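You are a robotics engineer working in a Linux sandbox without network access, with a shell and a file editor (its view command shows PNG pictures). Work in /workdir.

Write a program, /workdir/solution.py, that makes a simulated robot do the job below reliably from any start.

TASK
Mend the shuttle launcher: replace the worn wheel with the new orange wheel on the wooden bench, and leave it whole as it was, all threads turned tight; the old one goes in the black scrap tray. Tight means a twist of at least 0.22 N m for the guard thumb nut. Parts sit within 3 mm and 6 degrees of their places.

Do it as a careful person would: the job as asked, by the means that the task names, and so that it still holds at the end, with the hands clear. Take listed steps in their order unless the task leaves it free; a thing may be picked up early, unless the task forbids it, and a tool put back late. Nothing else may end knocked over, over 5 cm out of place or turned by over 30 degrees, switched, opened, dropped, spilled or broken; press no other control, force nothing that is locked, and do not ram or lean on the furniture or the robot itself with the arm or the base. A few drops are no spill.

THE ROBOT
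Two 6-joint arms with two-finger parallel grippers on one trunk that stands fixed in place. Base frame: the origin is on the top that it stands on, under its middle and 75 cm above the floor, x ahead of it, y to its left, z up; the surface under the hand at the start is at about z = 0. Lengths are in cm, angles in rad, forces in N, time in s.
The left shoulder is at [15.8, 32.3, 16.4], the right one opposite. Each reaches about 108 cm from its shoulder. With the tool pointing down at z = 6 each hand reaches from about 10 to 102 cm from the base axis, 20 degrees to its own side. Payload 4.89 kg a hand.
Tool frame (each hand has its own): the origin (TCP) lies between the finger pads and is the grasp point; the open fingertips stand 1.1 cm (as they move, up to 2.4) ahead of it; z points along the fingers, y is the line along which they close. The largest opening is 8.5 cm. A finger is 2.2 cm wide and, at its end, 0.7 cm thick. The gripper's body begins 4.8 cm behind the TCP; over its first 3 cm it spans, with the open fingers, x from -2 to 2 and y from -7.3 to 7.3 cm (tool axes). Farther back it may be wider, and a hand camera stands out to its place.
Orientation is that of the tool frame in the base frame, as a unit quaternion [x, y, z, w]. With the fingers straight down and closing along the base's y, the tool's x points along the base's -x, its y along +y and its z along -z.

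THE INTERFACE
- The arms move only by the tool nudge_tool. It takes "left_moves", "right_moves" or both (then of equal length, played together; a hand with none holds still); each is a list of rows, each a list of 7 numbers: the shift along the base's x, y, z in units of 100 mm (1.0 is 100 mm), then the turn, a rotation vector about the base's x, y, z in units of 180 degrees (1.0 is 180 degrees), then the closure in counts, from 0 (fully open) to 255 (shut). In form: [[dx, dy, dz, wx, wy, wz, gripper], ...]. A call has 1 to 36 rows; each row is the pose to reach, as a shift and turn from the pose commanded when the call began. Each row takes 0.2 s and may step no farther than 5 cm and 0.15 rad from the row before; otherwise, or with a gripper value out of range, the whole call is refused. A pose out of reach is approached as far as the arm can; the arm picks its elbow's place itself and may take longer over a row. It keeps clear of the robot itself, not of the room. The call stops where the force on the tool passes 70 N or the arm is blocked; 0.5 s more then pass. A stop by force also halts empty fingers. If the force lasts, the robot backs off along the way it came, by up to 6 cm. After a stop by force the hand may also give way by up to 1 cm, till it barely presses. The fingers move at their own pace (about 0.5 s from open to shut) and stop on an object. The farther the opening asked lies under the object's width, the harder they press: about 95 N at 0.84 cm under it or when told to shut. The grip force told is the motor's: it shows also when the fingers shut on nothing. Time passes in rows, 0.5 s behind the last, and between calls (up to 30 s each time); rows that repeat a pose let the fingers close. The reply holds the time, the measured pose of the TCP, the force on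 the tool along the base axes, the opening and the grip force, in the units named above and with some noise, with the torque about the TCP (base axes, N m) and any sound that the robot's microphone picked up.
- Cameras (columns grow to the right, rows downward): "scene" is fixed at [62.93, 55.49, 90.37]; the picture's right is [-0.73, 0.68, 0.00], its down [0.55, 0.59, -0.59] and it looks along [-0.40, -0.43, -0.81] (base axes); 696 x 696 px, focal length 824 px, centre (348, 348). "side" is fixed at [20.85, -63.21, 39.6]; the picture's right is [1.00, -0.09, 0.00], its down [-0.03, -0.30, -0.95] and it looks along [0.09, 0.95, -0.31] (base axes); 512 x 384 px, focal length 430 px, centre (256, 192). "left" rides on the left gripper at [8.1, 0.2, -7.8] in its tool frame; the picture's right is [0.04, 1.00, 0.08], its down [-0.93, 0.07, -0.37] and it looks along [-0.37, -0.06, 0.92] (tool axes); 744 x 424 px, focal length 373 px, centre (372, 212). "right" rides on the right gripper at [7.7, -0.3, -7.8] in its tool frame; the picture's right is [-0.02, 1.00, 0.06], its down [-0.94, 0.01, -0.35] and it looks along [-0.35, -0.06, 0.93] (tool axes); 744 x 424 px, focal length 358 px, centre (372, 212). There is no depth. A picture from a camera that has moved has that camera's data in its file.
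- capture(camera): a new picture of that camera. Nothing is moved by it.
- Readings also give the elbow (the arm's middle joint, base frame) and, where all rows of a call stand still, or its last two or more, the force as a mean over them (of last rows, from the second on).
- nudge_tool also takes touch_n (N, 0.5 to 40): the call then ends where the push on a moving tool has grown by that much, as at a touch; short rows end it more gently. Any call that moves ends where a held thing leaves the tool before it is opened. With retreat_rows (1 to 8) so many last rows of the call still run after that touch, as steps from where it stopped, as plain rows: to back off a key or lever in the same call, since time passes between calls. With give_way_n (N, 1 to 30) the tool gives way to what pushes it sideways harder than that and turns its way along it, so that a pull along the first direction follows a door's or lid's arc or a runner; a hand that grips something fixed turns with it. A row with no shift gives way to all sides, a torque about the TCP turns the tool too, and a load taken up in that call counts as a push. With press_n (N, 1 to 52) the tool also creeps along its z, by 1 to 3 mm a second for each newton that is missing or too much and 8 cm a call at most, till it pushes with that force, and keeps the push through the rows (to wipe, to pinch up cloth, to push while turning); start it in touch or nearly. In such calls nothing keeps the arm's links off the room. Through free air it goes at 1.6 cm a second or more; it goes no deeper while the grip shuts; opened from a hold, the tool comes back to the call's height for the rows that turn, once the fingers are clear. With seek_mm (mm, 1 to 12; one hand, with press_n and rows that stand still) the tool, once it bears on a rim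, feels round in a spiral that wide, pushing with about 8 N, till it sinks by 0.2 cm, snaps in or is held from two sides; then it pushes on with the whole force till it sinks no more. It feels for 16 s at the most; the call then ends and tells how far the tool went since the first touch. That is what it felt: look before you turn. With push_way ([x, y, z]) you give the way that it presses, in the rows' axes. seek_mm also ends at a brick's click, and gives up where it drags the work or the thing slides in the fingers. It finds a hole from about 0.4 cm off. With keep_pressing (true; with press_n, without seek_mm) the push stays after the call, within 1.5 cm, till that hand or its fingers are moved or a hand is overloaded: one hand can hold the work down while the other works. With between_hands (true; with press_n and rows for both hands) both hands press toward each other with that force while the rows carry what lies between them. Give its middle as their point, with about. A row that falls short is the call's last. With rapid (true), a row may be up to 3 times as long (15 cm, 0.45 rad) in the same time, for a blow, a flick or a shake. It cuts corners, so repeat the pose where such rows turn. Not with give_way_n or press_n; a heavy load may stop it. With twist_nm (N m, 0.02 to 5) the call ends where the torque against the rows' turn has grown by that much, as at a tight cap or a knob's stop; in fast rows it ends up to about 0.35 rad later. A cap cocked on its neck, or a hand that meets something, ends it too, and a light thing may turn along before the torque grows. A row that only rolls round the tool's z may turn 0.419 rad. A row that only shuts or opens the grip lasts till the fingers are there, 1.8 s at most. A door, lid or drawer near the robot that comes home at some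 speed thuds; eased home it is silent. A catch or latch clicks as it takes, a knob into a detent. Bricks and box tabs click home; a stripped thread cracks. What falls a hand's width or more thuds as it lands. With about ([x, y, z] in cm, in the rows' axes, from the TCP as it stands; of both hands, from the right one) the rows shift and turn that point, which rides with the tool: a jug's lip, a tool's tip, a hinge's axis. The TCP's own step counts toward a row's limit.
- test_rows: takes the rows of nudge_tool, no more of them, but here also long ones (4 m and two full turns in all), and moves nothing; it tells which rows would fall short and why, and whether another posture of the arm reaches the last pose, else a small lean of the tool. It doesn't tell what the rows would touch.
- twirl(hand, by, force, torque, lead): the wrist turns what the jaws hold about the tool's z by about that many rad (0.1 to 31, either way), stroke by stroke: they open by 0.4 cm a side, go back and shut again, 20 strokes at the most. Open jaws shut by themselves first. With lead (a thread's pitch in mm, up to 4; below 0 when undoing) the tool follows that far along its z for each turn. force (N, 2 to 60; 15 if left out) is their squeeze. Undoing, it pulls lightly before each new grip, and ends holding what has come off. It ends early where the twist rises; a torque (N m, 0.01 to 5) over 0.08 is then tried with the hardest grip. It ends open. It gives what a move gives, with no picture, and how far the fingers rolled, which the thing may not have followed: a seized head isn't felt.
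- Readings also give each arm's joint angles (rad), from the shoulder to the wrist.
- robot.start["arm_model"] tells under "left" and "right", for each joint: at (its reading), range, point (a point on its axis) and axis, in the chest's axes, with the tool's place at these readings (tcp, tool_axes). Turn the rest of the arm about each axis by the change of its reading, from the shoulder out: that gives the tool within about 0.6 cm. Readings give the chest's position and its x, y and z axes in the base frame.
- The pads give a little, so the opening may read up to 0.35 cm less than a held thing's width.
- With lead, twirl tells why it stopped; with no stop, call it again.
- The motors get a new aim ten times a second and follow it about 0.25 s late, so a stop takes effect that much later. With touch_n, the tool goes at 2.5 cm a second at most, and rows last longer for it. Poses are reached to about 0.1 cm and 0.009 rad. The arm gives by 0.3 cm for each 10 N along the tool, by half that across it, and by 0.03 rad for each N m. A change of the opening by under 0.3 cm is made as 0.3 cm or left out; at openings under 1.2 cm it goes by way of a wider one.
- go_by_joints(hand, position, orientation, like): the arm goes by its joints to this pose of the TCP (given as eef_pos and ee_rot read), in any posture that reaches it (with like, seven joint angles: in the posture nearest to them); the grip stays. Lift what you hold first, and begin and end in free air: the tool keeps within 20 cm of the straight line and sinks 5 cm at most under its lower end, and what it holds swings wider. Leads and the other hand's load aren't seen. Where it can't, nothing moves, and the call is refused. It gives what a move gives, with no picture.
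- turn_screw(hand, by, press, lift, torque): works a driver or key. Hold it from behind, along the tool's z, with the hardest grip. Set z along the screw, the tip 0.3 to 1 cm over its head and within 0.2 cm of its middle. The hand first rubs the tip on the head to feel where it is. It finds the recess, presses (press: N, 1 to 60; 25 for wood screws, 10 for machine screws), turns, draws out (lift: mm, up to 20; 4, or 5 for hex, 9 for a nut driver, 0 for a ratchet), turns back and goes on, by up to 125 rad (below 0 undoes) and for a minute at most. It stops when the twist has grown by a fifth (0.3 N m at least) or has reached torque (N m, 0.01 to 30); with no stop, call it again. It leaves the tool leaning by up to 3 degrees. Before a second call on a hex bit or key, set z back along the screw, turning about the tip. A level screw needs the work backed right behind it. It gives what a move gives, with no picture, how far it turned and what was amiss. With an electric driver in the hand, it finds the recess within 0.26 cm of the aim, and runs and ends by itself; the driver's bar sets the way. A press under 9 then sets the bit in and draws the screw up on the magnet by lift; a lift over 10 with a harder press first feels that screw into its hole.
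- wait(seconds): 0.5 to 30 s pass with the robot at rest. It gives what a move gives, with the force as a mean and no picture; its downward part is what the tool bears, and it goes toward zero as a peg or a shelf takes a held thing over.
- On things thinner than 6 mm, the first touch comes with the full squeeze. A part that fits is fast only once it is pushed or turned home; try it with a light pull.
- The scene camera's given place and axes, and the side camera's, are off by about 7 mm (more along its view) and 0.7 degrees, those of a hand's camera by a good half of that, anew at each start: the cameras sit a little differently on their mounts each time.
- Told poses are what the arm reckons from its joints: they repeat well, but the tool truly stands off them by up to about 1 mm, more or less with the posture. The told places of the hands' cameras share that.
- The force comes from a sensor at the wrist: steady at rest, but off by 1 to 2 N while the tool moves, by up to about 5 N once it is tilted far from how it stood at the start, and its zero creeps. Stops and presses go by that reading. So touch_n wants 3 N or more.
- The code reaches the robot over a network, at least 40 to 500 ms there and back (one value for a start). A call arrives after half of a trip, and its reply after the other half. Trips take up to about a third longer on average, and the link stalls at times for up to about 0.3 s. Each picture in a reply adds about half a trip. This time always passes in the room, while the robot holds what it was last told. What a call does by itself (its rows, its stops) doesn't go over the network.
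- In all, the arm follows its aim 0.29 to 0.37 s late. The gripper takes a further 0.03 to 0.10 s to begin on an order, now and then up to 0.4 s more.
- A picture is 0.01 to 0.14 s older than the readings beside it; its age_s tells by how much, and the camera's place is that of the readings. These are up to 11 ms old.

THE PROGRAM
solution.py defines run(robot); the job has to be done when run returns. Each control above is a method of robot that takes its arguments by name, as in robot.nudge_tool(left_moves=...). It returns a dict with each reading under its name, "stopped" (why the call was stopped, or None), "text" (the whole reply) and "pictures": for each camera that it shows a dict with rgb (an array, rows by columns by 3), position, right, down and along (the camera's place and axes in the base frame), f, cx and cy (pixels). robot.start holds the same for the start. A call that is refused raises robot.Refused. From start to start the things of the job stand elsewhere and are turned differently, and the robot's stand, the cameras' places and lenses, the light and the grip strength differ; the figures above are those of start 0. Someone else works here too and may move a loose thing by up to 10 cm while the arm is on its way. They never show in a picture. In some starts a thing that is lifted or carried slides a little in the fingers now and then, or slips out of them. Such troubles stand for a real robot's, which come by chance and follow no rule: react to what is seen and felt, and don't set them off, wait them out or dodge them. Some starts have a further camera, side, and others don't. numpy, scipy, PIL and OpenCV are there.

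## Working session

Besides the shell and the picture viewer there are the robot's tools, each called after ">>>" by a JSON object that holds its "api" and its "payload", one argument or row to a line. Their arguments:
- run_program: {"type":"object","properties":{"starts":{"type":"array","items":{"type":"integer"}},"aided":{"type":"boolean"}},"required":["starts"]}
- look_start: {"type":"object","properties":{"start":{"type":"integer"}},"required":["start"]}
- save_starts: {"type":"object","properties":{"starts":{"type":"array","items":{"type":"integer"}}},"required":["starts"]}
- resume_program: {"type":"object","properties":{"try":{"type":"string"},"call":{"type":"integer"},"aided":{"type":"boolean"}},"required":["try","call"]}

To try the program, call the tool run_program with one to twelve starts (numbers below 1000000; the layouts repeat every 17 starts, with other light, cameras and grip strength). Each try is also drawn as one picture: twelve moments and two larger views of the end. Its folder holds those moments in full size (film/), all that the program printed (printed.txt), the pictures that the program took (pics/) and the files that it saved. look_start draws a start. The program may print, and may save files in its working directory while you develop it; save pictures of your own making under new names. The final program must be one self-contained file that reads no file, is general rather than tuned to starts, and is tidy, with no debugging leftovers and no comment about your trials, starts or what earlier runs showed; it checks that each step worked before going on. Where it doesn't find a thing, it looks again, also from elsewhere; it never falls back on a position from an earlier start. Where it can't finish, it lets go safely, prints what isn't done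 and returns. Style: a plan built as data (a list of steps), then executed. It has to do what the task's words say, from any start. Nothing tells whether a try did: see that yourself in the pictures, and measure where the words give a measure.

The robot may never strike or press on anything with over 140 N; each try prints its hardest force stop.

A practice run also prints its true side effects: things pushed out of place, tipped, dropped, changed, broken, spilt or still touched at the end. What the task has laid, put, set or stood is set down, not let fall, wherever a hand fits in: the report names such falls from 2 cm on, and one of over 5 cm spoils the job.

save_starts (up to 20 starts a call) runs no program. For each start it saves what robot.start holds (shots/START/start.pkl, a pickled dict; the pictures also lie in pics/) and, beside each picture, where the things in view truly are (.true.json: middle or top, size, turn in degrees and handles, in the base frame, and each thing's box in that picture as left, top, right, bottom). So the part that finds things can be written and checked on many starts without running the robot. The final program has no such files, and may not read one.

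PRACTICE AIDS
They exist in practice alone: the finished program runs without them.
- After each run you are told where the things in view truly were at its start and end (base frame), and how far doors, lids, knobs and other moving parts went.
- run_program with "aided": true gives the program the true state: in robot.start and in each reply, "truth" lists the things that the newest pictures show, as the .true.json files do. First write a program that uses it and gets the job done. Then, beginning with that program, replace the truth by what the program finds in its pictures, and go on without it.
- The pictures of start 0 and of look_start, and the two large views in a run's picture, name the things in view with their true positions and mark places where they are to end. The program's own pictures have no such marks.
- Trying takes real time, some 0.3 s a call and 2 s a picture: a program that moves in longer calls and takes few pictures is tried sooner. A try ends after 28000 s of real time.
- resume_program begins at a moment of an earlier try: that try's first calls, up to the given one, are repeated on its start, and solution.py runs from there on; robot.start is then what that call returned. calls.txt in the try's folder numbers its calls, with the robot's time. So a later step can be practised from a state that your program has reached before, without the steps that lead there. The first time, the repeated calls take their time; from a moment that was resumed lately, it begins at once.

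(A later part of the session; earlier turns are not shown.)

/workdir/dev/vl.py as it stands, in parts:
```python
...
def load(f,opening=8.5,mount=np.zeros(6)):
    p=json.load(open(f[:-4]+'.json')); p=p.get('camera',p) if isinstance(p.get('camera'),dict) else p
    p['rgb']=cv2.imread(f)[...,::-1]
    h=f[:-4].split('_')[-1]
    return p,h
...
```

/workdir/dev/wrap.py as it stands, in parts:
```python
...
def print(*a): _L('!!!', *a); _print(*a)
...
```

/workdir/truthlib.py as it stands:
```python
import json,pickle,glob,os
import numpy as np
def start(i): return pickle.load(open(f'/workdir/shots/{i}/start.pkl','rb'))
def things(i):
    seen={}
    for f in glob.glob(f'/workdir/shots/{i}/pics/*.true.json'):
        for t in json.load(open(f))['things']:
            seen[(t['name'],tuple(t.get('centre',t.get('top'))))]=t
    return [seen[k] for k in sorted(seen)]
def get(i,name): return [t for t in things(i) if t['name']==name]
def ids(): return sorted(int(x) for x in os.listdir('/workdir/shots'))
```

```bash
cd /workdir && sed -n 330,640p src/g_job.py; cat dev/build.sh dev/wrap.py
```

```text
        hand, grip, tilt = self.choose_righting(part)
        place = self.free_place(hand, part, tilt)
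        self.pick_up(hand, part, grip)
        self.set_down(hand, place)
        axis = tool_frames(place)[1] @ tool_frames(grip)[1].T @ part.axis
        part.axis, part.is_awkward = UP if axis[2] > 0.8 else axis, False

    def slip_over_pin(self, hand, pose, tolerance):
        """Lower the load over its stud or spindle, feeling for the hole if it bears on the rim."""
        part = hand.load
        above = changed(pose, z=part.pin_top + part.shape.grip_height + 0.6)
        hand.travel(changed(pose, z=self.travel_height))
        hand.go_straight(above)
        for _ in range(2):
            if hand.feel_down(changed(hand.pose, z=pose[2]), 0.5) < tolerance:
                return
            hand.play([hand.pose] * 2, press_n=8, seek_mm=5, push_way=DOWNWARD)
        if hand.feel_down(changed(hand.pose, z=pose[2]), 0.5) > tolerance:
            self.refuses_to_go_on(part)

    def refuses_to_go_on(self, part):
        """Put the part back; if it has fallen before, take it to be upside down."""
        self.recover()
        if part.has_fallen and part.shape.is_small:
            part.axis = -UP
        raise Trouble(f"the {part.name} does not go on")

    def stroke(self, hand, start, angle, squeeze, nut):
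        """Take a new grip on the nut at the start pose and turn it by the angle, following its thread."""
        end = start + [0, 0, LEAD * angle, angle, 0]
        hand.roll_to(start, nut.shape.grip_width + 1.0)
        hand.roll_to(end, nut.shape.grip_width - squeeze, bound=True)
        return end

    def holds_fast(self, hand, pose):
        """Try the gripped part with a light pull."""
        hand.play([pose + [0, 0, 0.45, 0, 0]] * 3, bound=True)
        held = hand.measured[2] < pose[2] + 0.25
        if held:
            hand.play([pose], bound=True)
        return held

    def recover(self):
        """After a trouble: set down what the hands hold, and lift them clear."""
        for hand in self.hands:
            if hand.load:
                hand.rise()
                self.set_down(hand, self.free_place(hand, hand.load, hand.pose[4]))
            elif self.bench and hand.pose[2] < self.travel_height - 0.3:
                hand.release()
                hand.rise()

    # ---- the steps

    def make_room(self):
        """Lift both hands, and stand the left arm up out of the right one's way."""
        rows = [[0, 0, 0.4 * k, 0, 0, 0, 0] for k in (1, 2)]
        self.hear(self.robot.nudge_tool(left_moves=rows, right_moves=rows))
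        tcp, axes = tool_frames(REST_POSE["left"])
        joints = np.insert(postures("left", REST_POSE["left"][None])[1][0], 2, 0)
        self.hear(self.robot.go_by_joints(hand="left", position=tcp.tolist(), like=joints.tolist(),
                                          orientation=Rotation.from_matrix(axes).as_quat().tolist()))
        for hand in self.hands:
            hand.take_measured()
        if abs(self.left.reading("joint angles") - joints).max() > 0.1:
            raise Trouble("the left arm did not get to its rest")

    def survey(self):
        """Look over the bench, calibrate the right camera, and find the launcher and the loose things."""
        views = []
        for pose in np.array(SURVEY_POSES, float):
            self.right.travel([*pose[:3], *np.radians(pose[3:])])
            views.append(self.right.capture())
        self.views += views
        self.right.calibration = calibrate(self.views)
        frame = find_launcher(self.views)
        spindle = frame.worn_seat(self.views)
        for name, shape, along, height, pin in (
                ("right nut", NUT, -frame.STUD, frame.NUT_SEAT, frame.STUD_TOP),
                ("left nut", NUT, frame.STUD, frame.NUT_SEAT, frame.STUD_TOP),
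                ("guard", GUARD, 0, frame.GUARD_SEAT, frame.STUD_TOP),
                ("cap", CAP, spindle, frame.CAP_SEAT, frame.SPINDLE_TOP),
                ("flange", FLANGE, spindle, frame.FLANGE_SEAT, frame.SPINDLE_TOP),
                ("worn wheel", WORN_WHEEL, spindle, frame.WHEEL_SEAT, frame.SPINDLE_TOP),
                ("new wheel", NEW_WHEEL, spindle, frame.WHEEL_SEAT, frame.SPINDLE_TOP)):
            seat = frame.point(along, 0, height)
            self.parts[name] = Part(name, shape.scaled(frame.scale), seat.copy(), frame.yaw, self.right,
                                    seat=seat, pin_top=frame.point(0, 0, pin)[2])
        self.parts["tray"] = Part("tray", TRAY, frame.foot, frame.yaw, self.right)
        self.sound_spindle = frame.point(-spindle, 0, 0)
        for name, along, spread in (("new wheel", -26, 25), ("tray", 26, 3)):
            part, beside = self.parts[name], frame.point(along, 0, 0)
            found = candidates(self.views, part.shape, beside, spread)
            part.foot, part.yaw = found[0][:2] if found else (beside, frame.yaw)
        self.launcher, self.bench = frame, Bench(self.views, frame.foot[2])
        self.travel_height = frame.point(0, 0, frame.TOP + 4)[2]
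        guard = self.parts["guard"]
        hand, grip = self.choose_grip(guard)
        place = self.free_place(hand, guard, grip[4])
        self.guard_place = Part("guard", guard.shape, place[:3], place[3], hand)

    def unscrew(self, nut):
        if nut.is_seated:
            self.choose_strokes(nut)
        self.locate(nut)
        if not nut.is_seated:
            return
        if not nut.has_fallen:
            nut.seat = nut.foot.copy()
        hand, middle, half = self.choose_strokes(nut)
        place = self.free_place(hand, nut, middle[4])
        self.reach_round(hand, nut, middle)
        hand.grip(nut)
        for turned in np.arange(0, 2 * THREAD_LENGTH / LEAD, 2 * half):
            start = middle + [0, 0, min(LEAD * turned, THREAD_LENGTH), -half, 0]
            end = self.stroke(hand, start, 2 * half, 1.5 if turned < 2 else 0.8, nut)
            if not self.holds_fast(hand, end):
                break
        else:
            raise Trouble(f"the {nut.name} does not come off")
        hand.grip(nut)
        if hand.play(line(hand.pose, changed(hand.pose, z=middle[2] + 1.8), 0.2), touch_n=12):
            raise Trouble(f"the {nut.name} still holds")
        hand.load = nut
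        hand.play(line(hand.pose, changed(hand.pose, yaw=middle[3])))
        hand.rise()
        self.set_down(hand, place)

    def take_off(self, part):
        if part.name != "flange" or not part.is_seated:
            self.locate(part)
        if not part.is_seated:
            return
        if part.name == "cap" and not part.has_fallen:
            for name in ("cap", "flange", "worn wheel", "new wheel"):
                other = self.parts[name]
                if other.is_seated:
                    other.foot[:2] = part.foot[:2]
                other.seat[:2] = part.foot[:2]
        if part.name == "guard" and not part.has_fallen:
            part.seat, self.launcher.yaw = part.foot.copy(), part.yaw
        hand, grip = self.choose_grip(part)
        place = self.free_place(hand, part, grip[4])
        self.pick_up(hand, part, grip)
        self.set_down(hand, place)

    def scrap(self, wheel, tray):
        if not wheel.is_seated:
            self.locate(wheel)
        self.find(tray)
        hand, grip, place = self.choose_grip(wheel, (tray.foot + TRAY_FLOOR * UP, 0.0))
        self.pick_up(hand, wheel, grip)
        self.set_down(hand, place)
        self.find(wheel)
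        self.find(tray)
        if tray.shape.outside(wheel.foot - tray.foot, tray.yaw) > -2 or not self.stands_well(wheel):
            raise Trouble(f"the {wheel.name} does not lie in the tray")

    def fit(self, part):
        seat = part.seat, self.launcher.yaw
        self.locate(part)
        hand, grip, place = self.choose_grip(part, seat)
        self.pick_up(hand, part, grip)
        self.slip_over_pin(hand, place, min(0.55 * (part.pin_top - part.seat[2]), 0.6))
        part.foot, part.yaw = part.seat.copy(), self.launcher.yaw
        hand.release()
        hand.rise()

    def press_home(self, cap):
        hand, pose = self.choose_grip(cap)
        top = changed(pose, z=cap.seat[2] + cap.shape.height)
        self.bring_in(hand)
        hand.travel(changed(top, z=self.travel_height), 0.0)
        hand.go_straight(changed(top, z=top[2] + 0.8))
        hand.feel_down(top, 0.5)
        for force in (25, 40, 52):
            if not self.heard("snap"):
                hand.play([hand.pose] * 10, press_n=force, push_way=DOWNWARD)
        if not self.heard("snap"):
            hand.play([hand.pose - [0, 0, 0.3, 0, 0]] * 5)
        hand.play([hand.pose] * 10, press_n=2, push_way=DOWNWARD)
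        hand.rise()
        if not self.heard("snap"):
            self.reach_round(hand, cap, pose)
            hand.grip(cap)
            if not self.holds_fast(hand, pose):
                raise Trouble("the cap did not snap home")
            hand.release()
            hand.rise()

    def start_thread(self, hand, nut, middle, half):
        """Fetch the nut, and turn it on its stud till it stays there under a light pull."""
        top = middle + [0, 0, THREAD_LENGTH, half, 0]
        self.pick_up(hand, nut, self.best_grip(hand, nut, nut.foot, 0.0, middle[4])[0])
        hand.travel(changed(middle, z=self.travel_height))
        hand.go_straight(changed(middle, z=middle[2] + 2.2))
        for seek in (False, True, True):
            hand.go_straight(changed(top, z=middle[2] + 1.8))
            push = 5 + max(hand.force[2], 0)
            hand.feel_down(top, 0.5)
            if seek:
                hand.play([hand.pose] * 2, press_n=push + 3, seek_mm=5, push_way=DOWNWARD)
            hand.play(line(hand.pose, changed(hand.pose, yaw=top[3] - min(2 * half, 3))), press_n=push, push_way=DOWNWARD)
            if self.holds_fast(hand, hand.pose):
                nut.foot = nut.seat.copy()
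                hand.release()
                return
            hand.go_straight(changed(hand.pose, z=middle[2] + 1.8))
        self.refuses_to_go_on(nut)

    def screw_on(self, nut):
        self.locate(nut)
        hand, middle, half = self.choose_strokes(nut)
        top = middle + [0, 0, THREAD_LENGTH, half, 0]
        if nut.is_seated:
            self.reach_round(hand, nut, middle)
            hand.grip(nut)
            if not self.holds_fast(hand, middle):
                hand.load = nut
                raise Trouble(f"the {nut.name} lies loose on its stud")
            turned = THREAD_LENGTH / LEAD
        else:
            self.start_thread(hand, nut, middle, half)
            turned = min(2 * half, 3)
        yaws, idle_torques = middle[3] + half * np.linspace(-1, 1, 4), []
        for yaw in yaws:
            hand.roll_to(changed(top, yaw=yaw))
            idle_torques.append(hand.reading("wrist_torque")[2])
        torques, nips = [0, 0], 0
        pose = changed(top, yaw=middle[3] - half)
        while np.median(torques[-3:]) < np.interp(nips, [7, 14], TIGHT_TORQUES):
            if turned > 2.5 * THREAD_LENGTH / LEAD or nips > 40:
                raise Trouble(f"the {nut.name} does not get tight")
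            bearing = max(torques[-2:]) > 0.15
            nips = (nips + 1) * bearing
            angle = 0.1 if bearing else min(2 * half, max(THREAD_LENGTH / LEAD - 4 - turned, 0.8))
            squeeze = min(0.25 + 12 / hand.strength + 0.35 * (nips // 2), 1.7)
            if pose[3] - angle < middle[3] - half - 0.01:
                pose = self.stroke(hand, top - [0, 0, min(LEAD * turned, THREAD_LENGTH), 0, 0], -angle, squeeze, nut)
            else:
                end = pose - [0, 0, 0, angle, 0]
                hand.play([pose, *line(pose, end), end], nut.shape.grip_width - squeeze, bound=True)
                pose = end
            turned += angle
            torques.append(hand.reading("wrist_torque")[2] - np.interp(pose[3], yaws, idle_torques))
        hand.release()
        hand.go_straight(changed(hand.pose, z=middle[2] + 1.8))
        hand.roll_to(changed(middle, z=middle[2] + 1.8))
        hand.rise()

    def stand_clear(self):
        for hand in self.hands:
            if effort(hand.pose - REST_POSE[hand.name]) > 2:
                hand.travel(REST_POSE[hand.name], FULL_OPENING)


PLAN = [
    (Job.make_room,),
    (Job.survey,),
    (Job.unscrew, "right nut"),
    (Job.unscrew, "left nut"),
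    (Job.take_off, "guard"),
    (Job.take_off, "cap"),
    (Job.take_off, "flange"),
    (Job.scrap, "worn wheel", "tray"),
    (Job.fit, "new wheel"),
    (Job.fit, "flange"),
    (Job.fit, "cap"),
    (Job.press_home, "cap"),
    (Job.fit, "guard"),
    (Job.screw_on, "right nut"),
    (Job.screw_on, "left nut"),
    (Job.stand_clear,),
]


def describe(step):
    return " ".join([step[0].__name__.replace("_", " "), *step[1:2]])


def carry_out(job, step):
    """Do one step, trying again after a trouble.  Tells whether it got done."""
    action, *names = step
    for hand in job.hands:
        hand.barred.clear()
    for attempt in range(ATTEMPTS):
        try:
            if attempt:
                job.recover()
            action(job, *(job.parts[name] for name in names))
            return True
        except (Trouble, job.robot.Refused) as trouble:
            print(f"{describe(step)}: {trouble}")
    return False


def run(robot):
    job = Job(robot)
    for done, step in enumerate(PLAN):
        if not carry_out(job, step):
            carry_out(job, (Job.recover,))
            print("Not done: " + ", ".join(map(describe, PLAN[done:])))
            return
    print("The launcher is mended.")
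#!/bin/bash
cd /workdir; cat src/*.py > final.py; cat final.py dev/wrap.py > solution.py
if [ -n "$1" ]; then echo "RESUME=('$1',$2,${3:-99})" >> solution.py; else echo "RESUME=None" >> solution.py; fi
echo "DROPS=${DROPS:-0}" >> solution.py
python3 -m py_compile solution.py


# ================= development only: log every call =================
import os as _os, sys as _sys, time as _time, pickle as _pickle, traceback as _tb
np.set_printoptions(precision=2, suppress=True, linewidth=200)
_log = open('log.txt', 'w'); _T0 = _time.time(); _S = {'n': 0, 'job': None, 'truth': []}
def _L(*a): _log.write(' '.join(str(x) for x in a) + '\n'); _log.flush()
def _f(v, d=2): return ','.join(f'{x:.{d}f}' for x in np.ravel(v))
_NAMES = {'right nut': 'guard thumb nut', 'left nut': 'guard thumb nut', 'guard': 'wheel guard', 'cap': 'spindle cap', 'flange': 'wheel flange', 'worn wheel': 'worn wheel', 'new wheel': 'orange wheel', 'tray': 'scrap tray'}
def _true(part, near):
    c = [t for t in _S['truth'] if t['name'] == _NAMES[part.name]]
    if not c: return ''
    t = min(c, key=lambda t: np.linalg.norm(np.array(t['centre']) - near))
    return f"[{part.name} off {_f(np.array(t['centre']) - UP * part.shape.height / 2 - near)} yaw {t['yaw']} tilt {t['tilt']}]"
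class _Robot:
    def __init__(s, r): s.r, s.start, s.Refused = r, r.start, r.Refused
    def __getattr__(s, name):
        def call(**kw):
            who = '<'.join(f.name for f in _tb.extract_stack()[::-1][1:6] if f.name not in ('play', 'nudge', '_cp2', 'carry_out', 'run', '_step'))
            try: r = getattr(s.r, name)(**kw)
            except s.Refused as e: _L('REFUSED', who, e); raise
            _S['n'] += 1
            if r.get('truth') is not None: _S['truth'] = r['truth']
            if name == 'capture': _L(_S['n'], 'capture', kw['camera'], who); return r
            h = kw.get('hand') or ('right' if 'right_moves' in kw else 'left'); job = _S['job']; hand = getattr(job, h)
            old, job.readings = job.readings, r; p = hand.measured; F = hand.force; job.readings = old
            ex = ' | '.join(l for l in r['text'].split('\n') if not l.startswith(('clock', 'left_', 'right_', 'chest', 'left joints', 'right joints')))
            ex = ex.replace("the force on the tool changed by as much as was asked; the commanded pose now lies on the row's line, as far along as the tool got", "TOUCH").replace('; the commanded pose is now the measured one', '').replace(f' ({h} hand)', '')
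            o = ' '.join(f'{k}={v}' for k, v in kw.items() if k.endswith(('_n', '_mm', '_nm')))
            _L(_S['n'], f"t={r['clock']:.0f} {h[0].upper()} {who} n={len(kw.get(h + '_moves', []))} {o} p={_f(p[:3])} a={_f(np.degrees(p[3:]), 1)} F={_f(F, 1)} Tz={r[h + '_wrist_torque'][2]} w={r[h + '_gripper_width']}/{r[h + '_finger_force']:.0f}",
               _true(hand.load, p[:3] - UP * hand.load.shape.grip_height) if hand.load else '', ex)
            return r
        return call
_init = Job.__init__
def _init2(s, r): _S['job'] = s; _init(s, r)
Job.__init__ = _init2
_fo = fit_outline
def fit_outline(*a, **k):
    f = _fo(*a, **k); _L(f'   fit {a[1].colour} {_f(f.foot)} yaw {np.degrees(f.yaw):.2f} share {f.share:.2f} over {f.oversize:.2f}'); return f
_cp = Job.check_place
def _cp2(s, hand, part, near, *a, **k):
    ok = _cp(s, hand, part, near, *a, **k); _L('   SEEN' if ok else '   NOT SEEN', part.name, _f(part.foot), 'shift', _f((part.foot - near)[:2]), _true(part, part.foot)); return ok
Job.check_place = _cp2
_fa = fit_attitude
def fit_attitude(*a):
    t = _time.process_time(); m, ax, q = _fa(*a); _L(f'   attitude {a[1].colour} from {_f(a[2])} middle {_f(m)} axis {_f(ax[:, 2])} match {q:.2f} views {len(a[0])} cpu {_time.process_time() - t:.0f}'); return m, ax, q
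_fi = Job.find
def _fi2(s, part):
    _fi(s, part)
    if part.has_fallen: _L('   FOUND', part.name, _f(part.foot), f'lean {np.degrees(np.arccos(part.axis[2])):.0f}', _true(part, part.foot + (part.axis - UP) * part.shape.height / 2))
Job.find = _fi2
_nu = Hand.nudge
def _nu2(s, poses, **o):
    # fault injection of my own: open the fingers on the way
    D = _S.get('drop')
    if D and s.load and not o and _S['step'] in D and s.pose[2] > s.load.foot[2] + 0.1:
        k = D[_S['step']]
        if k >= len(poses): D[_S['step']] -= len(poses)
        else:
            del D[_S['step']]; poses = np.array(poses)[np.minimum(np.arange(k + 3), len(poses) - 1)]
            real = s.job.robot.__getattr__('nudge_tool')
            def loose(**kw):
                for row in kw[f'{s.name}_moves'][k:]: row[6] = 255 * (1 - (s.load.shape.grip_width + 0.4) / 8.5)
                return real(**kw)
            s.job.robot.nudge_tool = loose; _nu(s, poses); del s.job.robot.nudge_tool
            _L('   INJECTED DROP', s.load.name)
            return _nu(s, poses[-1:].repeat(4, 0))
    return _nu(s, poses, **o)
Hand.nudge = _nu2
_cal = calibrate
def calibrate(*a):
    m, c = _cal(*a); _L('   mount', _f(m, 5), 'cast', _f(c, 3)); return m, c
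_co = carry_out
def _state(job):
    r, job.robot = job.robot, None
    def plain(o):
        if isinstance(o, (Job, Hand, Part, Shape, Launcher, Bench, View)):
            if id(o) not in memo:
                memo[id(o)] = None; memo[id(o)] = (type(o).__name__, {k: plain(v) for k, v in vars(o).items()})
            return ('@', id(o))
        if isinstance(o, (list, tuple)): return type(o)(plain(v) for v in o)
        if isinstance(o, dict): return {k: plain(v) for k, v in o.items() if k != 'pictures'}
        if isinstance(o, np.ndarray) and o.dtype == np.float32: return o.astype(np.float16)
        return o
    memo = {}; root = plain(job); job.robot = r
    return root, memo
def _revive(root, memo):
    objs = {k: object.__new__(globals()[c]) for k, (c, _) in memo.items()}
    def back(o):
        if isinstance(o, tuple) and len(o) == 2 and isinstance(o[0], str) and o[0] == '@': return objs[o[1]]
        if isinstance(o, (list, tuple)): return type(o)(back(v) for v in o)
        if isinstance(o, dict): return {k: back(v) for k, v in o.items()}
        if isinstance(o, np.ndarray) and o.dtype == np.float16: return o.astype(np.float32)
        return o
    for k, (_, d) in memo.items(): vars(objs[k]).update(back(d))
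    return back(root)
def carry_out(job, step):
    _L(f'=== {describe(step)} after call {_S["n"]} real {_time.time() - _T0:.0f} cpu {_time.process_time():.0f}')
    _S['step'] = describe(step)
    if job.bench and not _os.environ.get('FAKE'):
        v, job.views = job.views, []
        if not _os.path.exists('views.pkl'):
            j2 = object.__new__(Job); j2.robot = None; j2.views = v; _pickle.dump(_state(j2), open('views.pkl', 'wb'))
        _pickle.dump((PLAN.index(step) if step in PLAN else -1, _state(job)), open(f'state{_S["n"]}.pkl', 'wb')); job.views = v
    return _co(job, step)
_print = print
def print(*a): _L('!!!', *a); _print(*a)
_run = run
def run(robot):
    try: _run2(robot)
    except Exception: _L('CRASH', _tb.format_exc()); _print('CRASH')
def _run2(robot):
    if DROPS:
        g = np.random.default_rng(int(robot.start['pictures']['scene']['f'] * 1000))
        steps = [describe(s) for s in PLAN if len(s) > 1 and s[0] is not Job.press_home]
        _S['drop'] = DROPS if isinstance(DROPS, dict) else {s: int(g.integers(3, 18) + (20 if 'scrap' in s else 8 if 'take' in s else 0)) for s in steps if g.random() < DROPS}; _L('drops', _S['drop'])
    if RESUME:
        k, st = _pickle.load(open(f'/workdir/runs/{RESUME[0]}/state{RESUME[1]}.pkl', 'rb')); job = _S['job'] = _revive(*st); _S['n'] = RESUME[1]
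        job.views = _revive(*_pickle.load(open(f'/workdir/runs/{RESUME[0]}/views.pkl', 'rb'))).views
        job.robot, job.readings = _Robot(robot), robot.start
        for step in PLAN[k:k + RESUME[2]]:
            if not carry_out(job, step): break
    else: _run(_Robot(robot))
    _L(f'=== end real {_time.time() - _T0:.0f} cpu {_time.process_time():.0f}')
```

```bash
cd /workdir && ls runs | tail -14; cat dev/ev.py dev/ds.py dev/st.py dev/ed.py; grep -n "tray\|!!!" runs/025_start4/log.txt | cut -c1-220 | head -30
```

```text
024_start4
024_start7
025_start0
025_start12
025_start15
025_start19
025_start23
025_start25
025_start3
025_start30
025_start31
025_start33
025_start4
025_start7
import sys,re
# ev.py run start [from [count]] : the recovery events of a try
L=open(f'/workdir/runs/{sys.argv[1]}_start{sys.argv[2]}/log.txt').read().split('\n'); a=int(sys.argv[3]) if len(sys.argv)>3 else 0; n=int(sys.argv[4]) if len(sys.argv)>4 else 12; c=0; out=[]
for l in L:
    m=re.match(r'(\d+) ',l)
    if m: c=int(m[1])
    if c<a: continue
    if re.search(r'attitude|FOUND|!!!|INJECTED|CRASH',l): out.append(f'{c} '+re.sub(r' from \S+| views.*','',l.strip())[:150])
    elif re.search(r'grip<pick_up<put_right|release<set_down<put_right',l): out.append(re.sub(r't=\d+ |<\S+| n=\d+ | F=\S+ Tz=\S+','',l)[:150])
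print(f'# {sys.argv[2]}'); print('\n'.join(out[:n]))
# dataset of examine() calls with truth
exec(open('/workdir/dev/st.py').read())
SH={'nut':NUT,'guard':GUARD,'cap':CAP,'flange':FLANGE,'worn':WORN_WHEEL,'new':NEW_WHEEL}
def cases(pattern,per=7):
    out=[]
    for d in sorted(glob.glob(pattern)):
        log=open(d+'/log.txt').read().split('\n'); caps=[]; n={}
        if not any('attitude' in l for l in log): continue
        st=_revive(*pickle.load(open(sorted(glob.glob(d+'/state*.pkl'))[0],'rb'))[1]); last=None
        for l in log:
            m=re.match(r'(\d+) capture.*examine',l)
            if m: caps.append(int(m[1]))
            m=re.match(r' +attitude \w+ from (\S+) middle (\S+) axis (\S+) match (\S+) views (\d)',l)
            if m: last=(caps[-int(m[5]):],*[np.array(m[k].split(','),float) for k in (1,2,3)],float(m[4]))
            m=re.match(r' +FOUND ([a-z ]+) (\S+) lean (\d+) .* off (\S+) yaw (\S+) tilt (\d+)',l)
            if m and last and last[4]>.6:
                key=[k for k in SH if k in m[1]][0]; sh=SH[key].scaled(st.launcher.scale); tilt=int(m[6]); ax=last[3]*np.sign(last[3][2]*np.cos(np.radians(int(m[3])))+1e-9)
                centre=np.array(m[2].split(','),float)+(ax if 0<int(m[3])<180 else UP*np.sign(ax[2]))*sh.height/2+np.array(m[4].split(','),float)
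                n[key,tilt//30]=n.get((key,tilt//30),0)+1
                if n[key,tilt//30]<=per: out.append(dict(run=d,key=key,shape=sh,calls=last[0],foot=last[1],centre=centre,tilt=tilt,yaw=float(m[5]),bench=st.bench.height))
                last=None
    return out
_G={}
def vs(c):
    if c['run'] not in _G: _G[c['run']]=runviews(c['run'])
    return [_G[c['run']](k) for k in c['calls']]
# load a pickled job offline:  job = revive(run, call)
import pickle
exec(open('/workdir/dev/vl.py').read())
def _revive(root, memo):
    objs = {k: object.__new__(globals()[c]) for k, (c, _) in memo.items()}
    def back(o):
        if isinstance(o, tuple) and len(o) == 2 and isinstance(o[0], str) and o[0] == '@': return objs[o[1]]
        if isinstance(o, (list, tuple)): return type(o)(back(v) for v in o)
        if isinstance(o, dict): return {k: back(v) for k, v in o.items()}
        if isinstance(o, np.ndarray) and o.dtype == np.float16: return o.astype(np.float32)
        return o
    for k, (_, d) in memo.items(): vars(objs[k]).update(back(d))
    return back(root)
def revive(run, call):
    k, st = pickle.load(open(f'/workdir/runs/{run}/state{call}.pkl', 'rb')); job = _revive(*st)
    job.views = _revive(*pickle.load(open(f'/workdir/runs/{run}/views.pkl', 'rb'))).views
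    return job
def sub(f,a,b):
    s=open(f).read(); assert s.count(a)==1,(f,a,s.count(a)); open(f,'w').write(s.replace(a,b))
def between(f,a,b,new):
    s=open(f).read(); assert s.count(a)==1,(f,a,s.count(a)); i=s.index(a); j=s.index(b,i+len(a)); open(f,'w').write(s[:i]+new+s[j:])
A,B,D,E,F,G=['/workdir/src/'+n+'.py' for n in ('a_head','b_arm','d_view','e_find','f_hand','g_job')]
192:   NOT SEEN tray 32.10,70.58,-0.02 shift 0.00,0.00 
193:   NOT SEEN tray 32.10,70.58,-0.02 shift 0.00,0.00 
196:   NOT SEEN tray 32.10,70.58,-0.02 shift -0.10,2.40 [tray off -0.70,1.12,-0.03 yaw -84.0 tilt 0]
199:   NOT SEEN tray 32.10,70.58,-0.02 shift 20.90,26.70 [tray off -0.70,1.12,-0.03 yaw -84.0 tilt 0]
200:   NOT SEEN tray 32.10,70.58,-0.02 shift -1.60,6.90 [tray off -0.70,1.12,-0.03 yaw -84.0 tilt 0]
203:   NOT SEEN tray 32.10,70.58,-0.02 shift 4.20,2.70 [tray off -0.70,1.12,-0.03 yaw -84.0 tilt 0]
204:   NOT SEEN tray 32.10,70.58,-0.02 shift 31.50,25.80 [tray off -0.70,1.12,-0.03 yaw -84.0 tilt 0]
210:   SEEN tray 8.12,39.39,-0.02 shift -1.18,0.11 
211:!!! scrap worn wheel: no hand reaches the worn wheel
215:   SEEN tray 7.98,39.44,-0.02 shift -0.14,0.05 
216:!!! scrap worn wheel: no hand reaches the worn wheel
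220:   SEEN tray 7.99,39.40,-0.02 shift 0.00,-0.04 
221:!!! scrap worn wheel: no hand reaches the worn wheel
225:   SEEN tray 8.03,39.37,-0.02 shift 0.04,-0.03 
226:!!! scrap worn wheel: no hand reaches the worn wheel
230:   SEEN tray 8.05,39.36,-0.02 shift 0.01,-0.01 
231:!!! scrap worn wheel: no hand reaches the worn wheel
235:   SEEN tray 7.99,39.41,-0.02 shift -0.05,0.05 
236:!!! scrap worn wheel: no hand reaches the worn wheel
240:   SEEN tray 8.08,39.32,-0.02 shift 0.09,-0.09 
241:!!! scrap worn wheel: no hand reaches the worn wheel
245:   SEEN tray 8.10,39.32,-0.02 shift 0.02,0.00 
246:!!! scrap worn wheel: no hand reaches the worn wheel
248:!!! Not done: scrap worn wheel, fit new wheel, fit flange, fit cap, press home cap, fit guard, screw on right nut, screw on left nut, stand clear
```

```bash
cd /workdir && cat dev/fake.py dev/vl.py dev/pic.py dev/sum.py; ls runs/025_start4 | head -30
```

```text
# offline smoke test: python3 dev/fake.py rundir seed   (ideal arm, drawn pictures, random drops)
import sys; argv=sys.argv[1:]; sys.argv=sys.argv[:1]; __name__='x'
exec(open('/workdir/dev/t9.py').read())
job=mkjob(argv[0]); del job.right.travel, job.right.capture; g=np.random.default_rng(int(argv[1])); PD=float(argv[2])
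W={n:dict(s=p.shape,foot=p.foot.copy(),R=Rotation.from_rotvec([0,0,p.yaw]).as_matrix()) for n,p in job.parts.items()}
RGB=dict(black=(50,50,50),yellow=(200,170,30),red=(190,50,45),steel=(170,170,170),orange=(220,110,40))
M=Rotation.from_matrix(np.array([[0,-.935,-.36],[1,0,-.06],[.06,-.36,.93]])).as_matrix()
class Fake:
    Refused=KeyboardInterrupt; r={}; held=None; clock=0; turn=0
    def set(s,h,tcp,R,w):
        hand=getattr(job,h); yaw=s.r.get(h+'yaw',hand.pose[3]); yaw+=wrap(np.arctan2(-R[0,1],R[1,1])-yaw)
        s.r.update({h+'yaw':yaw,h+'_eef_pos':tcp,h+'_ee_rot':Rotation.from_matrix(R).as_quat(),h+'_gripper_width':w,h+'_finger_force':60,h+'_contact_force':[0,0,0],h+'_wrist_torque':[0,0,.5*(w<3.05 and s.turn>20)],h+'_joint angles':[SIDE[h]*yaw,0,0,0,0,0,0]})
    def nudge_tool(s,**k):
        h='right' if 'right_moves' in k else 'left'; hand=getattr(job,h); rows=np.array(k[h+'_moves']); assert len(rows)<=36; s.clock+=.2*len(rows)+.7; s.turn+=1
        assert np.linalg.norm(np.diff(np.vstack([np.zeros(3),rows[:,:3]]),axis=0),axis=1).max()<=.5
        import traceback; who=[f.name for f in traceback.extract_stack()]
        for row in rows:
            tcp=hand.aim[0]+10*row[:3]; R=(Rotation.from_rotvec(np.pi*row[3:6])*hand.aim[1]).as_matrix(); w=8.5*(1-row[6]/255)
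            if 'holds_fast' in who and 'unscrew' not in who and len(rows)==3: tcp=tcp-.4*UP
            P=W.get(NAME)
            if P and w<P['s'].grip_width and 'press_home' not in who:
                w=P['s'].grip_width
                if s.held is None: s.held=(R.T@(P['foot']-tcp),R.T@P['R'])
                if hand.load: P['foot'],P['R']=tcp+R@s.held[0],R@s.held[1]
                else: s.held=(R.T@(P['foot']-tcp),R.T@P['R'])
            else:
                if s.held and 'set_down' in who:
                    sh=P['s']; a=P['R'][:,2]; m=job.bench.under(P['foot']+a*sh.rim_middle)
                    if abs(a[2])>.6: P['R']=Rotation.from_rotvec([0,0,np.arctan2(P['R'][1,0],P['R'][0,0])]).as_matrix(); P['foot']=m
                    else: P['R']=Rotation.from_euler('yz',[np.pi/2,np.arctan2(a[1],a[0])]).as_matrix(); P['foot']=m+sh.half_width*UP-P['R'][:,2]*sh.rim_middle
                    if 'put_right' in who: print('   put right',h,a)
                s.held=None
            s.set(h,tcp,R,w)
        if hand.load and 'travel' in who and g.random()<PD*(.05 if 'put_right' in who else 1):
            sh=P['s']; lean=g.choice([0,np.pi/2,.5]) if sh.is_small else g.choice([0,.3])
            while 1:
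                f=job.bench.under(tcp+g.normal(size=3)*9)
                if job.bench.room_at(f)>3: break
            P['R']=Rotation.from_euler('yz',[lean,g.random()*6.3]).as_matrix(); P['foot']=f+UP*sh.half_length*np.sin(lean); s.held=None; s.set(h,tcp,R,0); print('  DROP',NAME,f,lean)
        return dict(s.r,text='heard: snap',stopped=None)
    def capture(s,camera):
        R=Rotation.from_quat(s.r[camera+'_ee_rot']).as_matrix(); A=R@M; eye=s.r[camera+'_eef_pos']+R@[7.9,0,-7.8]; im=np.full((424,744,3),(160,124,86),np.uint8); s.pics+=1
        for P in sorted(W.values(),key=lambda P:P['foot'][2]-(P['s']==TRAY)):
            sh=P['s']; rim=sh.outline(0.)[0]
            for sc,col,z0 in ([(1.36,(110,85,65),0)] if sh.rim_foot==sh.rim_top else [])+[(1,RGB[sh.colour],sh.rim_foot)]:
                l=(P['foot']+np.vstack([sc*rim+z*UP for z in (z0,sh.rim_top)])@P['R'].T-eye)@A
                if l[:,2].min()>1: cv2.fillConvexPoly(im,cv2.convexHull(np.int32(16*(l[:,:2]/l[:,2:]*360+[371.5,211.5]))),col,shift=4)
        return dict(pictures={camera:dict(rgb=im,position=eye,right=A[:,0],down=A[:,1],along=A[:,2],f=360,cx=372,cy=212)})
f=job.robot=Fake(); f.pics=0
for h in job.hands: f.set(h.name,*tool_frames(h.pose),8.5); h.calibration=(np.zeros(6),np.zeros(2))
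job.readings=dict(f.r)
for h in job.hands: h.take_measured()
for step in PLAN[2:]:
    NAME=step[1] if len(step)>1 else None; f.turn=0; t=time.time(); ok=carry_out(job,step)
    if PD or not ok: print(describe(step),ok,round(f.clock),f.pics,round(time.time()-t),NAME and (W[NAME]['foot']-job.parts[NAME].foot,W[NAME]['R'][2,2].round(2)))
    if not ok: print(job.left.pose, job.right.pose, job.left.load and job.left.clearance([job.left.pose],job.left.load), job.left.clearance([job.left.pose])); break
    if NAME: W[NAME]['foot']=job.parts[NAME].foot.copy(); W[NAME]['R']=Rotation.from_rotvec([0,0,job.parts[NAME].yaw]).as_matrix()
print(argv[0],'END',ok,round(f.clock),f.pics)
import sys,glob,json,os,time; sys.path[:0]=['/workdir','/workdir/dev']; os.chdir('/workdir')
exec(''.join(open(f).read() for f in sorted(glob.glob('src/*.py'))))
np.set_printoptions(precision=2,suppress=True,linewidth=200)
def load(f,opening=8.5,mount=np.zeros(6)):
    p=json.load(open(f[:-4]+'.json')); p=p.get('camera',p) if isinstance(p.get('camera'),dict) else p
    p['rgb']=cv2.imread(f)[...,::-1]
    h=f[:-4].split('_')[-1]
    return p,h
def views(run,hand):
    out=[]
    for f in sorted(glob.glob(f'{run}/pics/*_{hand}.png'))[1:]:
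        p,h=load(f); A=np.column_stack([p[k] for k in ('right','down','along')])
        M=np.array([[0,-.935,-.36],[1,0,-.06],[.06,-.36,.93]]); R=Rotation.from_matrix(A@M.T).as_matrix()
        out.append(View(p,p['position']-R@[7.9,0,-7.8],R,8.5))
    return out

import re
def runviews(run):
    """call number -> lazily loaded, corrected View"""
    log=open(run+'/log.txt').read(); fs=[f for f in sorted(glob.glob(run+'/pics/*.png'),key=lambda f:int(f.split('/')[-1].split('_')[0])) if '/000_' not in f]
    calls=[int(c) for c in re.findall(r'^(\d+) capture',log,re.M)]; fs=dict(zip(calls,fs[len(fs)-len(calls):]))
    cal={h:[np.array(x.split(','),float) for x in m] for h,m in zip(('right','left'),re.findall(r'mount (\S+) cast (\S+)',log))}
    def get(c,raw=False):
        p,h=load(fs[c]); A=np.column_stack([p[k] for k in ('right','down','along')])
        M=np.array([[0,-.935,-.36],[1,0,-.06],[.06,-.36,.93]]); R=Rotation.from_matrix(A@M.T).as_matrix()
        v=View(p,p['position']-R@[7.9,0,-7.8],R,8.5)
        if not raw:
            if h not in cal: cal[h]=calibrate([get(k,True) for k in calls if h in fs[k]][:9 if h=='right' else 5],[get(k) for k in calls[:9]] if h=='left' else [])
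            v.correct(*cal[h])
        return v
    return get
import sys,glob,re
# pic.py run call... -> file names
run=sys.argv[1]; fs=[f for f in sorted(glob.glob(run+'/pics/*.png'),key=lambda f:int(f.split('/')[-1].split('_')[0])) if '/000_' not in f]
calls=[int(l.split()[0]) for l in open(run+'/log.txt') if re.match(r'\d+ capture',l)]
fs=fs[len(fs)-len(calls):]
print(' '.join(fs[calls.index(int(c))] for c in sys.argv[2:]))
import sys,glob,re
for d in sorted(glob.glob(f'/workdir/runs/{sys.argv[1]}*'),key=lambda d:int(d.split('start')[1])):
    L=open(d+'/log.txt').read().split('\n'); print('#',d.split('/')[-1],'layout',int(d.split('start')[1])%17,L[-2][:40],'seeks',sum('seek_mm' in l for l in L),'notseen',sum('NOT SEEN' in l for l in L))
    for k,l in enumerate(L):
        if 'left the tool' in l or 'thud' in l or 'crack' in l or 'REFUSED' in l or 'blocked' in l or 'out of reach' in l or re.search(r'  SEEN .* shift (-?[1-9]|\S+,-?[1-9])',l) and 'tray' not in l: print('   ',re.sub(r' F=.*? w=',' w=',l)[:220])
calls.txt
film
film.png
log.txt
pics
printed.txt
solution.py
state127.pkl
state142.pkl
state156.pkl
state168.pkl
state192.pkl
state20.pkl
state68.pkl
views.pkl
```

```bash
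cd /workdir && cat dev/t9.py; grep -h "SEEN tray" runs/02[0-5]*/log.txt | grep -v "NOT" | cut -c1-120 | awk '{print}' | head -50; grep -B1 -h "  SEEN tray" runs/02[0-5]*/log.txt | grep fit | awk '{print $7,$9}' | tr '\n' ';'
```

```text
exec(open('/workdir/dev/vl.py').read())
import truthlib as T, tr
def mkjob(run):
    class R: start=T.start(0); Refused=KeyError
    job=Job(R()); vs=views(run,"right")[:9]; it=iter(vs)
    job.right.travel=lambda *a:None; job.right.capture=lambda:next(it)
    job.left.pose,job.right.pose=REST_POSE['left'],REST_POSE['right']
    global SURVEY_POSES; SURVEY_POSES=[(0,0,0,0,0)]*len(vs)
    job.survey(); return job
def px(b,p): c=(np.array(p)-b.grid[0,0])[:2]/b.CELL*3; return int(c[1]),int(c[0])
if __name__=='__main__':
  ims=[]
  for run in sys.argv[1:]:
    t=time.time(); job=mkjob(run); b=job.bench; i=int(run.split('start')[1])%17
    print(run,i,'t',round(time.time()-t,1),'new',job.parts['new wheel'].foot,'tray',job.parts['tray'].foot,[t['c'] for t in tr.alltruth(i,'scrap tray')])
    acc=0;n=0
    for v in job.views:
        u=v.sample(v.unhidden(),b.grid); acc=acc+v.sample(v.rgb,b.grid)*u[...,None]; n=n+u
    im=(acc/np.maximum(n,1)[...,None]); im[b.room>0]=im[b.room>0]*0.7+[0,70,0]
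    im=cv2.resize(im.astype(np.uint8),None,fx=3,fy=3,interpolation=0)
    for c in b.leaflets: cv2.line(im,px(b,c[:3]),px(b,c[3:6]),(0,0,255),1)
    for l in tr.alltruth(i,'leaflet'):
        w,d,h=l['size']; a=heading(np.radians(l['yaw'])); n=heading(np.radians(l['yaw']+90))
        cv2.polylines(im,[np.array([px(b,l['c']+s*a*w/2+u*n*d/2) for s,u in((1,1),(1,-1),(-1,-1),(-1,1))])],True,(255,0,255))
    for name in ('right nut','left nut','guard','cap','flange'):
        p=job.parts[name]; t=time.time()
        if 'nut' in name: hand,g,half=job.choose_strokes(p)
        else: hand,g=job.choose_grip(p); half=0
        pl=job.free_place(hand,p,g[4]); p.foot,p.yaw=pl[:3]-p.shape.grip_height*UP,pl[3]
        print('  ',name,hand.name,np.degrees([g[3],g[4],2*half]).round(),pl[:2],np.degrees(pl[3]).round(),round(time.time()-t,1))
        cv2.polylines(im,[np.array([px(b,p.foot+q) for q in p.shape.outline(p.yaw)[0]])],True,(255,255,255))
    hand,g,pl=job.choose_grip(job.parts['worn wheel'],(job.parts['tray'].foot+0.4*UP,0.)); print('   scrap',hand.name,np.degrees([g[3],g[4],pl[3]]))
    w=job.parts['new wheel']; hand,g,pl=job.choose_grip(w,(w.seat,0.)); print('   new',hand.name,np.degrees([g[3],g[4],pl[3]]))
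    ims.append(im[130:650,60:])
  while len(ims)%2: ims.append(ims[0]*0)
  cv2.imwrite('v/a.jpg',np.vstack([np.hstack(ims[k:k+2]) for k in range(0,len(ims),2)])[...,::-1])
   SEEN tray 19.78,62.22,0.04 shift 0.08,0.09 [tray off 1.22,-0.22,-0.09 yaw -98.0 tilt 0]
   SEEN tray 22.82,65.46,-0.15 shift -0.00,0.63 [tray off 0.78,-0.36,0.00 yaw -75.0 tilt 0]
   SEEN tray 25.89,35.63,-0.34 shift -0.13,-0.19 [tray off 0.11,-0.03,-0.01 yaw -79.0 tilt 0]
   SEEN tray 24.23,58.64,0.02 shift -1.52,-0.89 [tray off 0.77,-0.34,-0.07 yaw -105.0 tilt 0]
   SEEN tray 26.61,58.34,-0.81 shift -0.07,0.01 [tray off -0.01,-0.04,-0.04 yaw -79.0 tilt 0]
   SEEN tray 22.97,64.91,-0.73 shift -0.10,-0.39 [tray off -0.17,-0.01,-0.22 yaw -89.0 tilt 0]
   SEEN tray 24.69,58.33,-0.35 shift -0.15,-0.44 [tray off 0.11,0.07,-0.10 yaw -98.0 tilt 0]
   SEEN tray 17.22,68.46,-0.43 shift -1.20,0.13 [tray off 0.58,-0.06,-0.12 yaw -89.0 tilt 0]
   SEEN tray 27.64,43.53,-0.38 shift 1.84,-1.23 [tray off -0.84,0.37,0.03 yaw -110.0 tilt 0]
   SEEN tray 29.33,58.93,-0.50 shift 0.16,-0.63 [tray off -0.63,-0.43,0.05 yaw -110.0 tilt 0]
   SEEN tray 28.77,58.55,-0.50 shift -0.56,-0.38 [tray off 0.03,-0.05,-0.05 yaw -110.0 tilt 0]
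   SEEN tray 24.27,58.31,0.14 shift -1.49,-1.16 [tray off 0.73,-0.01,-0.19 yaw -105.0 tilt 0]
   SEEN tray 24.80,58.30,-0.33 shift -0.05,-0.30 [tray off -0.00,0.10,-0.12 yaw -98.0 tilt 0]
   SEEN tray 24.78,58.33,-0.33 shift -0.02,0.02 [tray off 0.02,0.07,-0.12 yaw -98.0 tilt 0]
   SEEN tray 18.64,68.50,-0.44 shift 0.23,0.13 [tray off -0.84,-0.10,-0.11 yaw -89.0 tilt 0]
   SEEN tray 11.39,40.10,-0.44 shift 0.25,1.40 [tray off 6.41,28.30,-0.11 yaw -89.0 tilt 0]
   SEEN tray 10.58,40.04,-0.44 shift 0.59,1.14 
   SEEN tray 10.45,40.10,-0.44 shift 0.38,1.26 
   SEEN tray 18.65,68.42,-0.44 shift 0.10,0.72 [tray off -0.75,-0.02,-0.11 yaw -89.0 tilt 0]
   SEEN tray 18.72,68.39,-0.44 shift 0.07,-0.03 [tray off -0.82,0.01,-0.11 yaw -89.0 tilt 0]
   SEEN tray 27.70,43.53,-0.38 shift 1.90,-0.92 [tray off -0.90,0.37,0.03 yaw -110.0 tilt 0]
   SEEN tray 27.68,43.54,-0.38 shift -0.02,0.01 [tray off -0.88,0.36,0.03 yaw -110.0 tilt 0]
   SEEN tray 8.12,39.39,-0.02 shift -1.18,0.11 
   SEEN tray 7.98,39.44,-0.02 shift -0.14,0.05 
   SEEN tray 7.99,39.40,-0.02 shift 0.00,-0.04 
   SEEN tray 8.03,39.37,-0.02 shift 0.04,-0.03 
   SEEN tray 8.05,39.36,-0.02 shift 0.01,-0.01 
   SEEN tray 7.99,39.41,-0.02 shift -0.05,0.05 
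   SEEN tray 8.08,39.32,-0.02 shift 0.09,-0.09 
   SEEN tray 8.10,39.32,-0.02 shift 0.02,0.00 
0.45 -0.13;0.52 0.13;0.71 -0.26;0.78 0.02;0.95 -0.30;0.75 -0.08;0.62 0.09;0.73 -0.34;0.70 -0.04;0.71 -0.01;0.72 0.04;0.75 0.18;0.80 0.06;0.85 0.06;0.92 -0.34;0.43 -0.09;0.45 -0.08;0.43 -0.01;0.83 -0.33;0.75 -0.33;0.74 -0.05;0.71 -0.03;0.88 -0.10;0.80 -0.05;0.79 -0.07;0.77 -0.11;0.81 -0.12;0.83 -0.07;0.78 -0.16;0.85 -0.16;
```

```bash
cd /workdir && cat > /tmp/t.py <<'E'
import json,glob,numpy as np
for s in sorted(glob.glob('shots/*'),key=lambda s:(int(s[6:])%17,int(s[6:]))):
    T={}
    for f in glob.glob(s+'/pics/*.true.json'):
        d=json.load(open(f)); d=d if isinstance(d,list) else d.get('things',d)
        for t in d: T[t['name']]=t
    try:
        g=T['wheel guard']; c=np.array(g['centre']); a=np.radians(g['yaw'])
        tr=T['scrap tray']; w=T['orange wheel']
        print(s[6:],int(s[6:])%17,'guard',np.round(c[:2]),g['yaw'],'tray',np.round(tr['centre'][:2]),tr['yaw'],np.round(tr['size'],1),'d',np.round(np.array(tr['centre'][:2])-c[:2]),'wheel',np.round(w['centre'][:2]))
    except KeyError as e: print(s,e)
E
python3 /tmp/t.py
```

```text
0 0 guard [28. 12.] -92.0 tray [26. 37.] -90.0 [13.5 14.9  2.8] d [-2. 25.] wheel [27.  6.]
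shots/17 'scrap tray'
shots/1 'scrap tray'
shots/18 'scrap tray'
shots/2 'scrap tray'
19 2 guard [26. 36.] -85.0 tray [21. 62.] -98.0 [13.8 15.5  2.9] d [-5. 26.] wheel [24.  8.]
shots/3 'scrap tray'
shots/20 'scrap tray'
shots/4 'scrap tray'
shots/21 'scrap tray'
5 5 guard [24. 38.] -93.0 tray [24. 65.] -75.0 [14.  15.3  2.7] d [-0. 27.] wheel [24. 33.]
22 5 guard [24. 38.] -93.0 tray [24. 65.] -75.0 [14.  15.3  2.7] d [-0. 27.] wheel [24. 33.]
6 6 guard [23.  9.] -92.0 tray [26. 36.] -79.0 [13.3 14.1  2.7] d [ 3. 26.] wheel [ 23. -15.]
23 6 guard [23.  9.] -92.0 tray [26. 36.] -79.0 [13.3 14.1  2.7] d [ 3. 26.] wheel [ 23. -15.]
7 7 guard [29. 41.] -93.0 tray [30. 66.] -77.0 [13.3 14.6  2.6] d [ 1. 26.] wheel [29. 13.]
24 7 guard [29. 41.] -93.0 tray [30. 66.] -77.0 [13.3 14.6  2.6] d [ 1. 26.] wheel [29. 13.]
shots/8 'scrap tray'
25 8 guard [26. 31.] -93.0 tray [25. 58.] -105.0 [14.9 15.6  2.8] d [-1. 27.] wheel [26. 25.]
shots/9 'scrap tray'
shots/26 'scrap tray'
10 10 guard [26. 31.] -89.0 tray [27. 58.] -79.0 [13.  14.3  2.6] d [ 0. 27.] wheel [26. 26.]
27 10 guard [26. 31.] -89.0 tray [27. 58.] -79.0 [13.  14.3  2.6] d [ 0. 27.] wheel [26. 26.]
11 11 guard [23. 39.] -92.0 tray [23. 65.] -89.0 [13.8 15.2  2.6] d [-0. 26.] wheel [22. 12.]
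shots/28 'scrap tray'
12 12 guard [23. 12.] -86.0 tray [24. 39.] -95.0 [14.7 14.5  2.8] d [ 0. 27.] wheel [24.  7.]
29 12 guard [23. 12.] -86.0 tray [24. 39.] -95.0 [14.7 14.5  2.8] d [ 0. 27.] wheel [24.  7.]
13 13 guard [24. 34.] -86.0 tray [25. 58.] -98.0 [14.1 14.9  2.7] d [ 0. 24.] wheel [25. 28.]
30 13 guard [24. 34.] -86.0 tray [25. 58.] -98.0 [14.1 14.9  2.7] d [ 0. 24.] wheel [25. 28.]
14 14 guard [22. 41.] -84.0 tray [18. 68.] -89.0 [13.2 15.6  2.7] d [-4. 27.] wheel [15. 15.]
shots/31 'scrap tray'
shots/48 'scrap tray'
shots/65 'scrap tray'
shots/82 'scrap tray'
shots/15 'scrap tray'
32 15 guard [30. 32.] -94.0 tray [29. 58.] -110.0 [14.9 14.3  2.7] d [-1. 26.] wheel [23.  8.]
16 16 guard [27. 17.] -93.0 tray [27. 44.] -110.0 [14.6 15.5  3. ] d [-0. 27.] wheel [18. -6.]
33 16 guard [27. 17.] -93.0 tray [27. 44.] -110.0 [14.6 15.5  3. ] d [-0. 27.] wheel [18. -6.]
```

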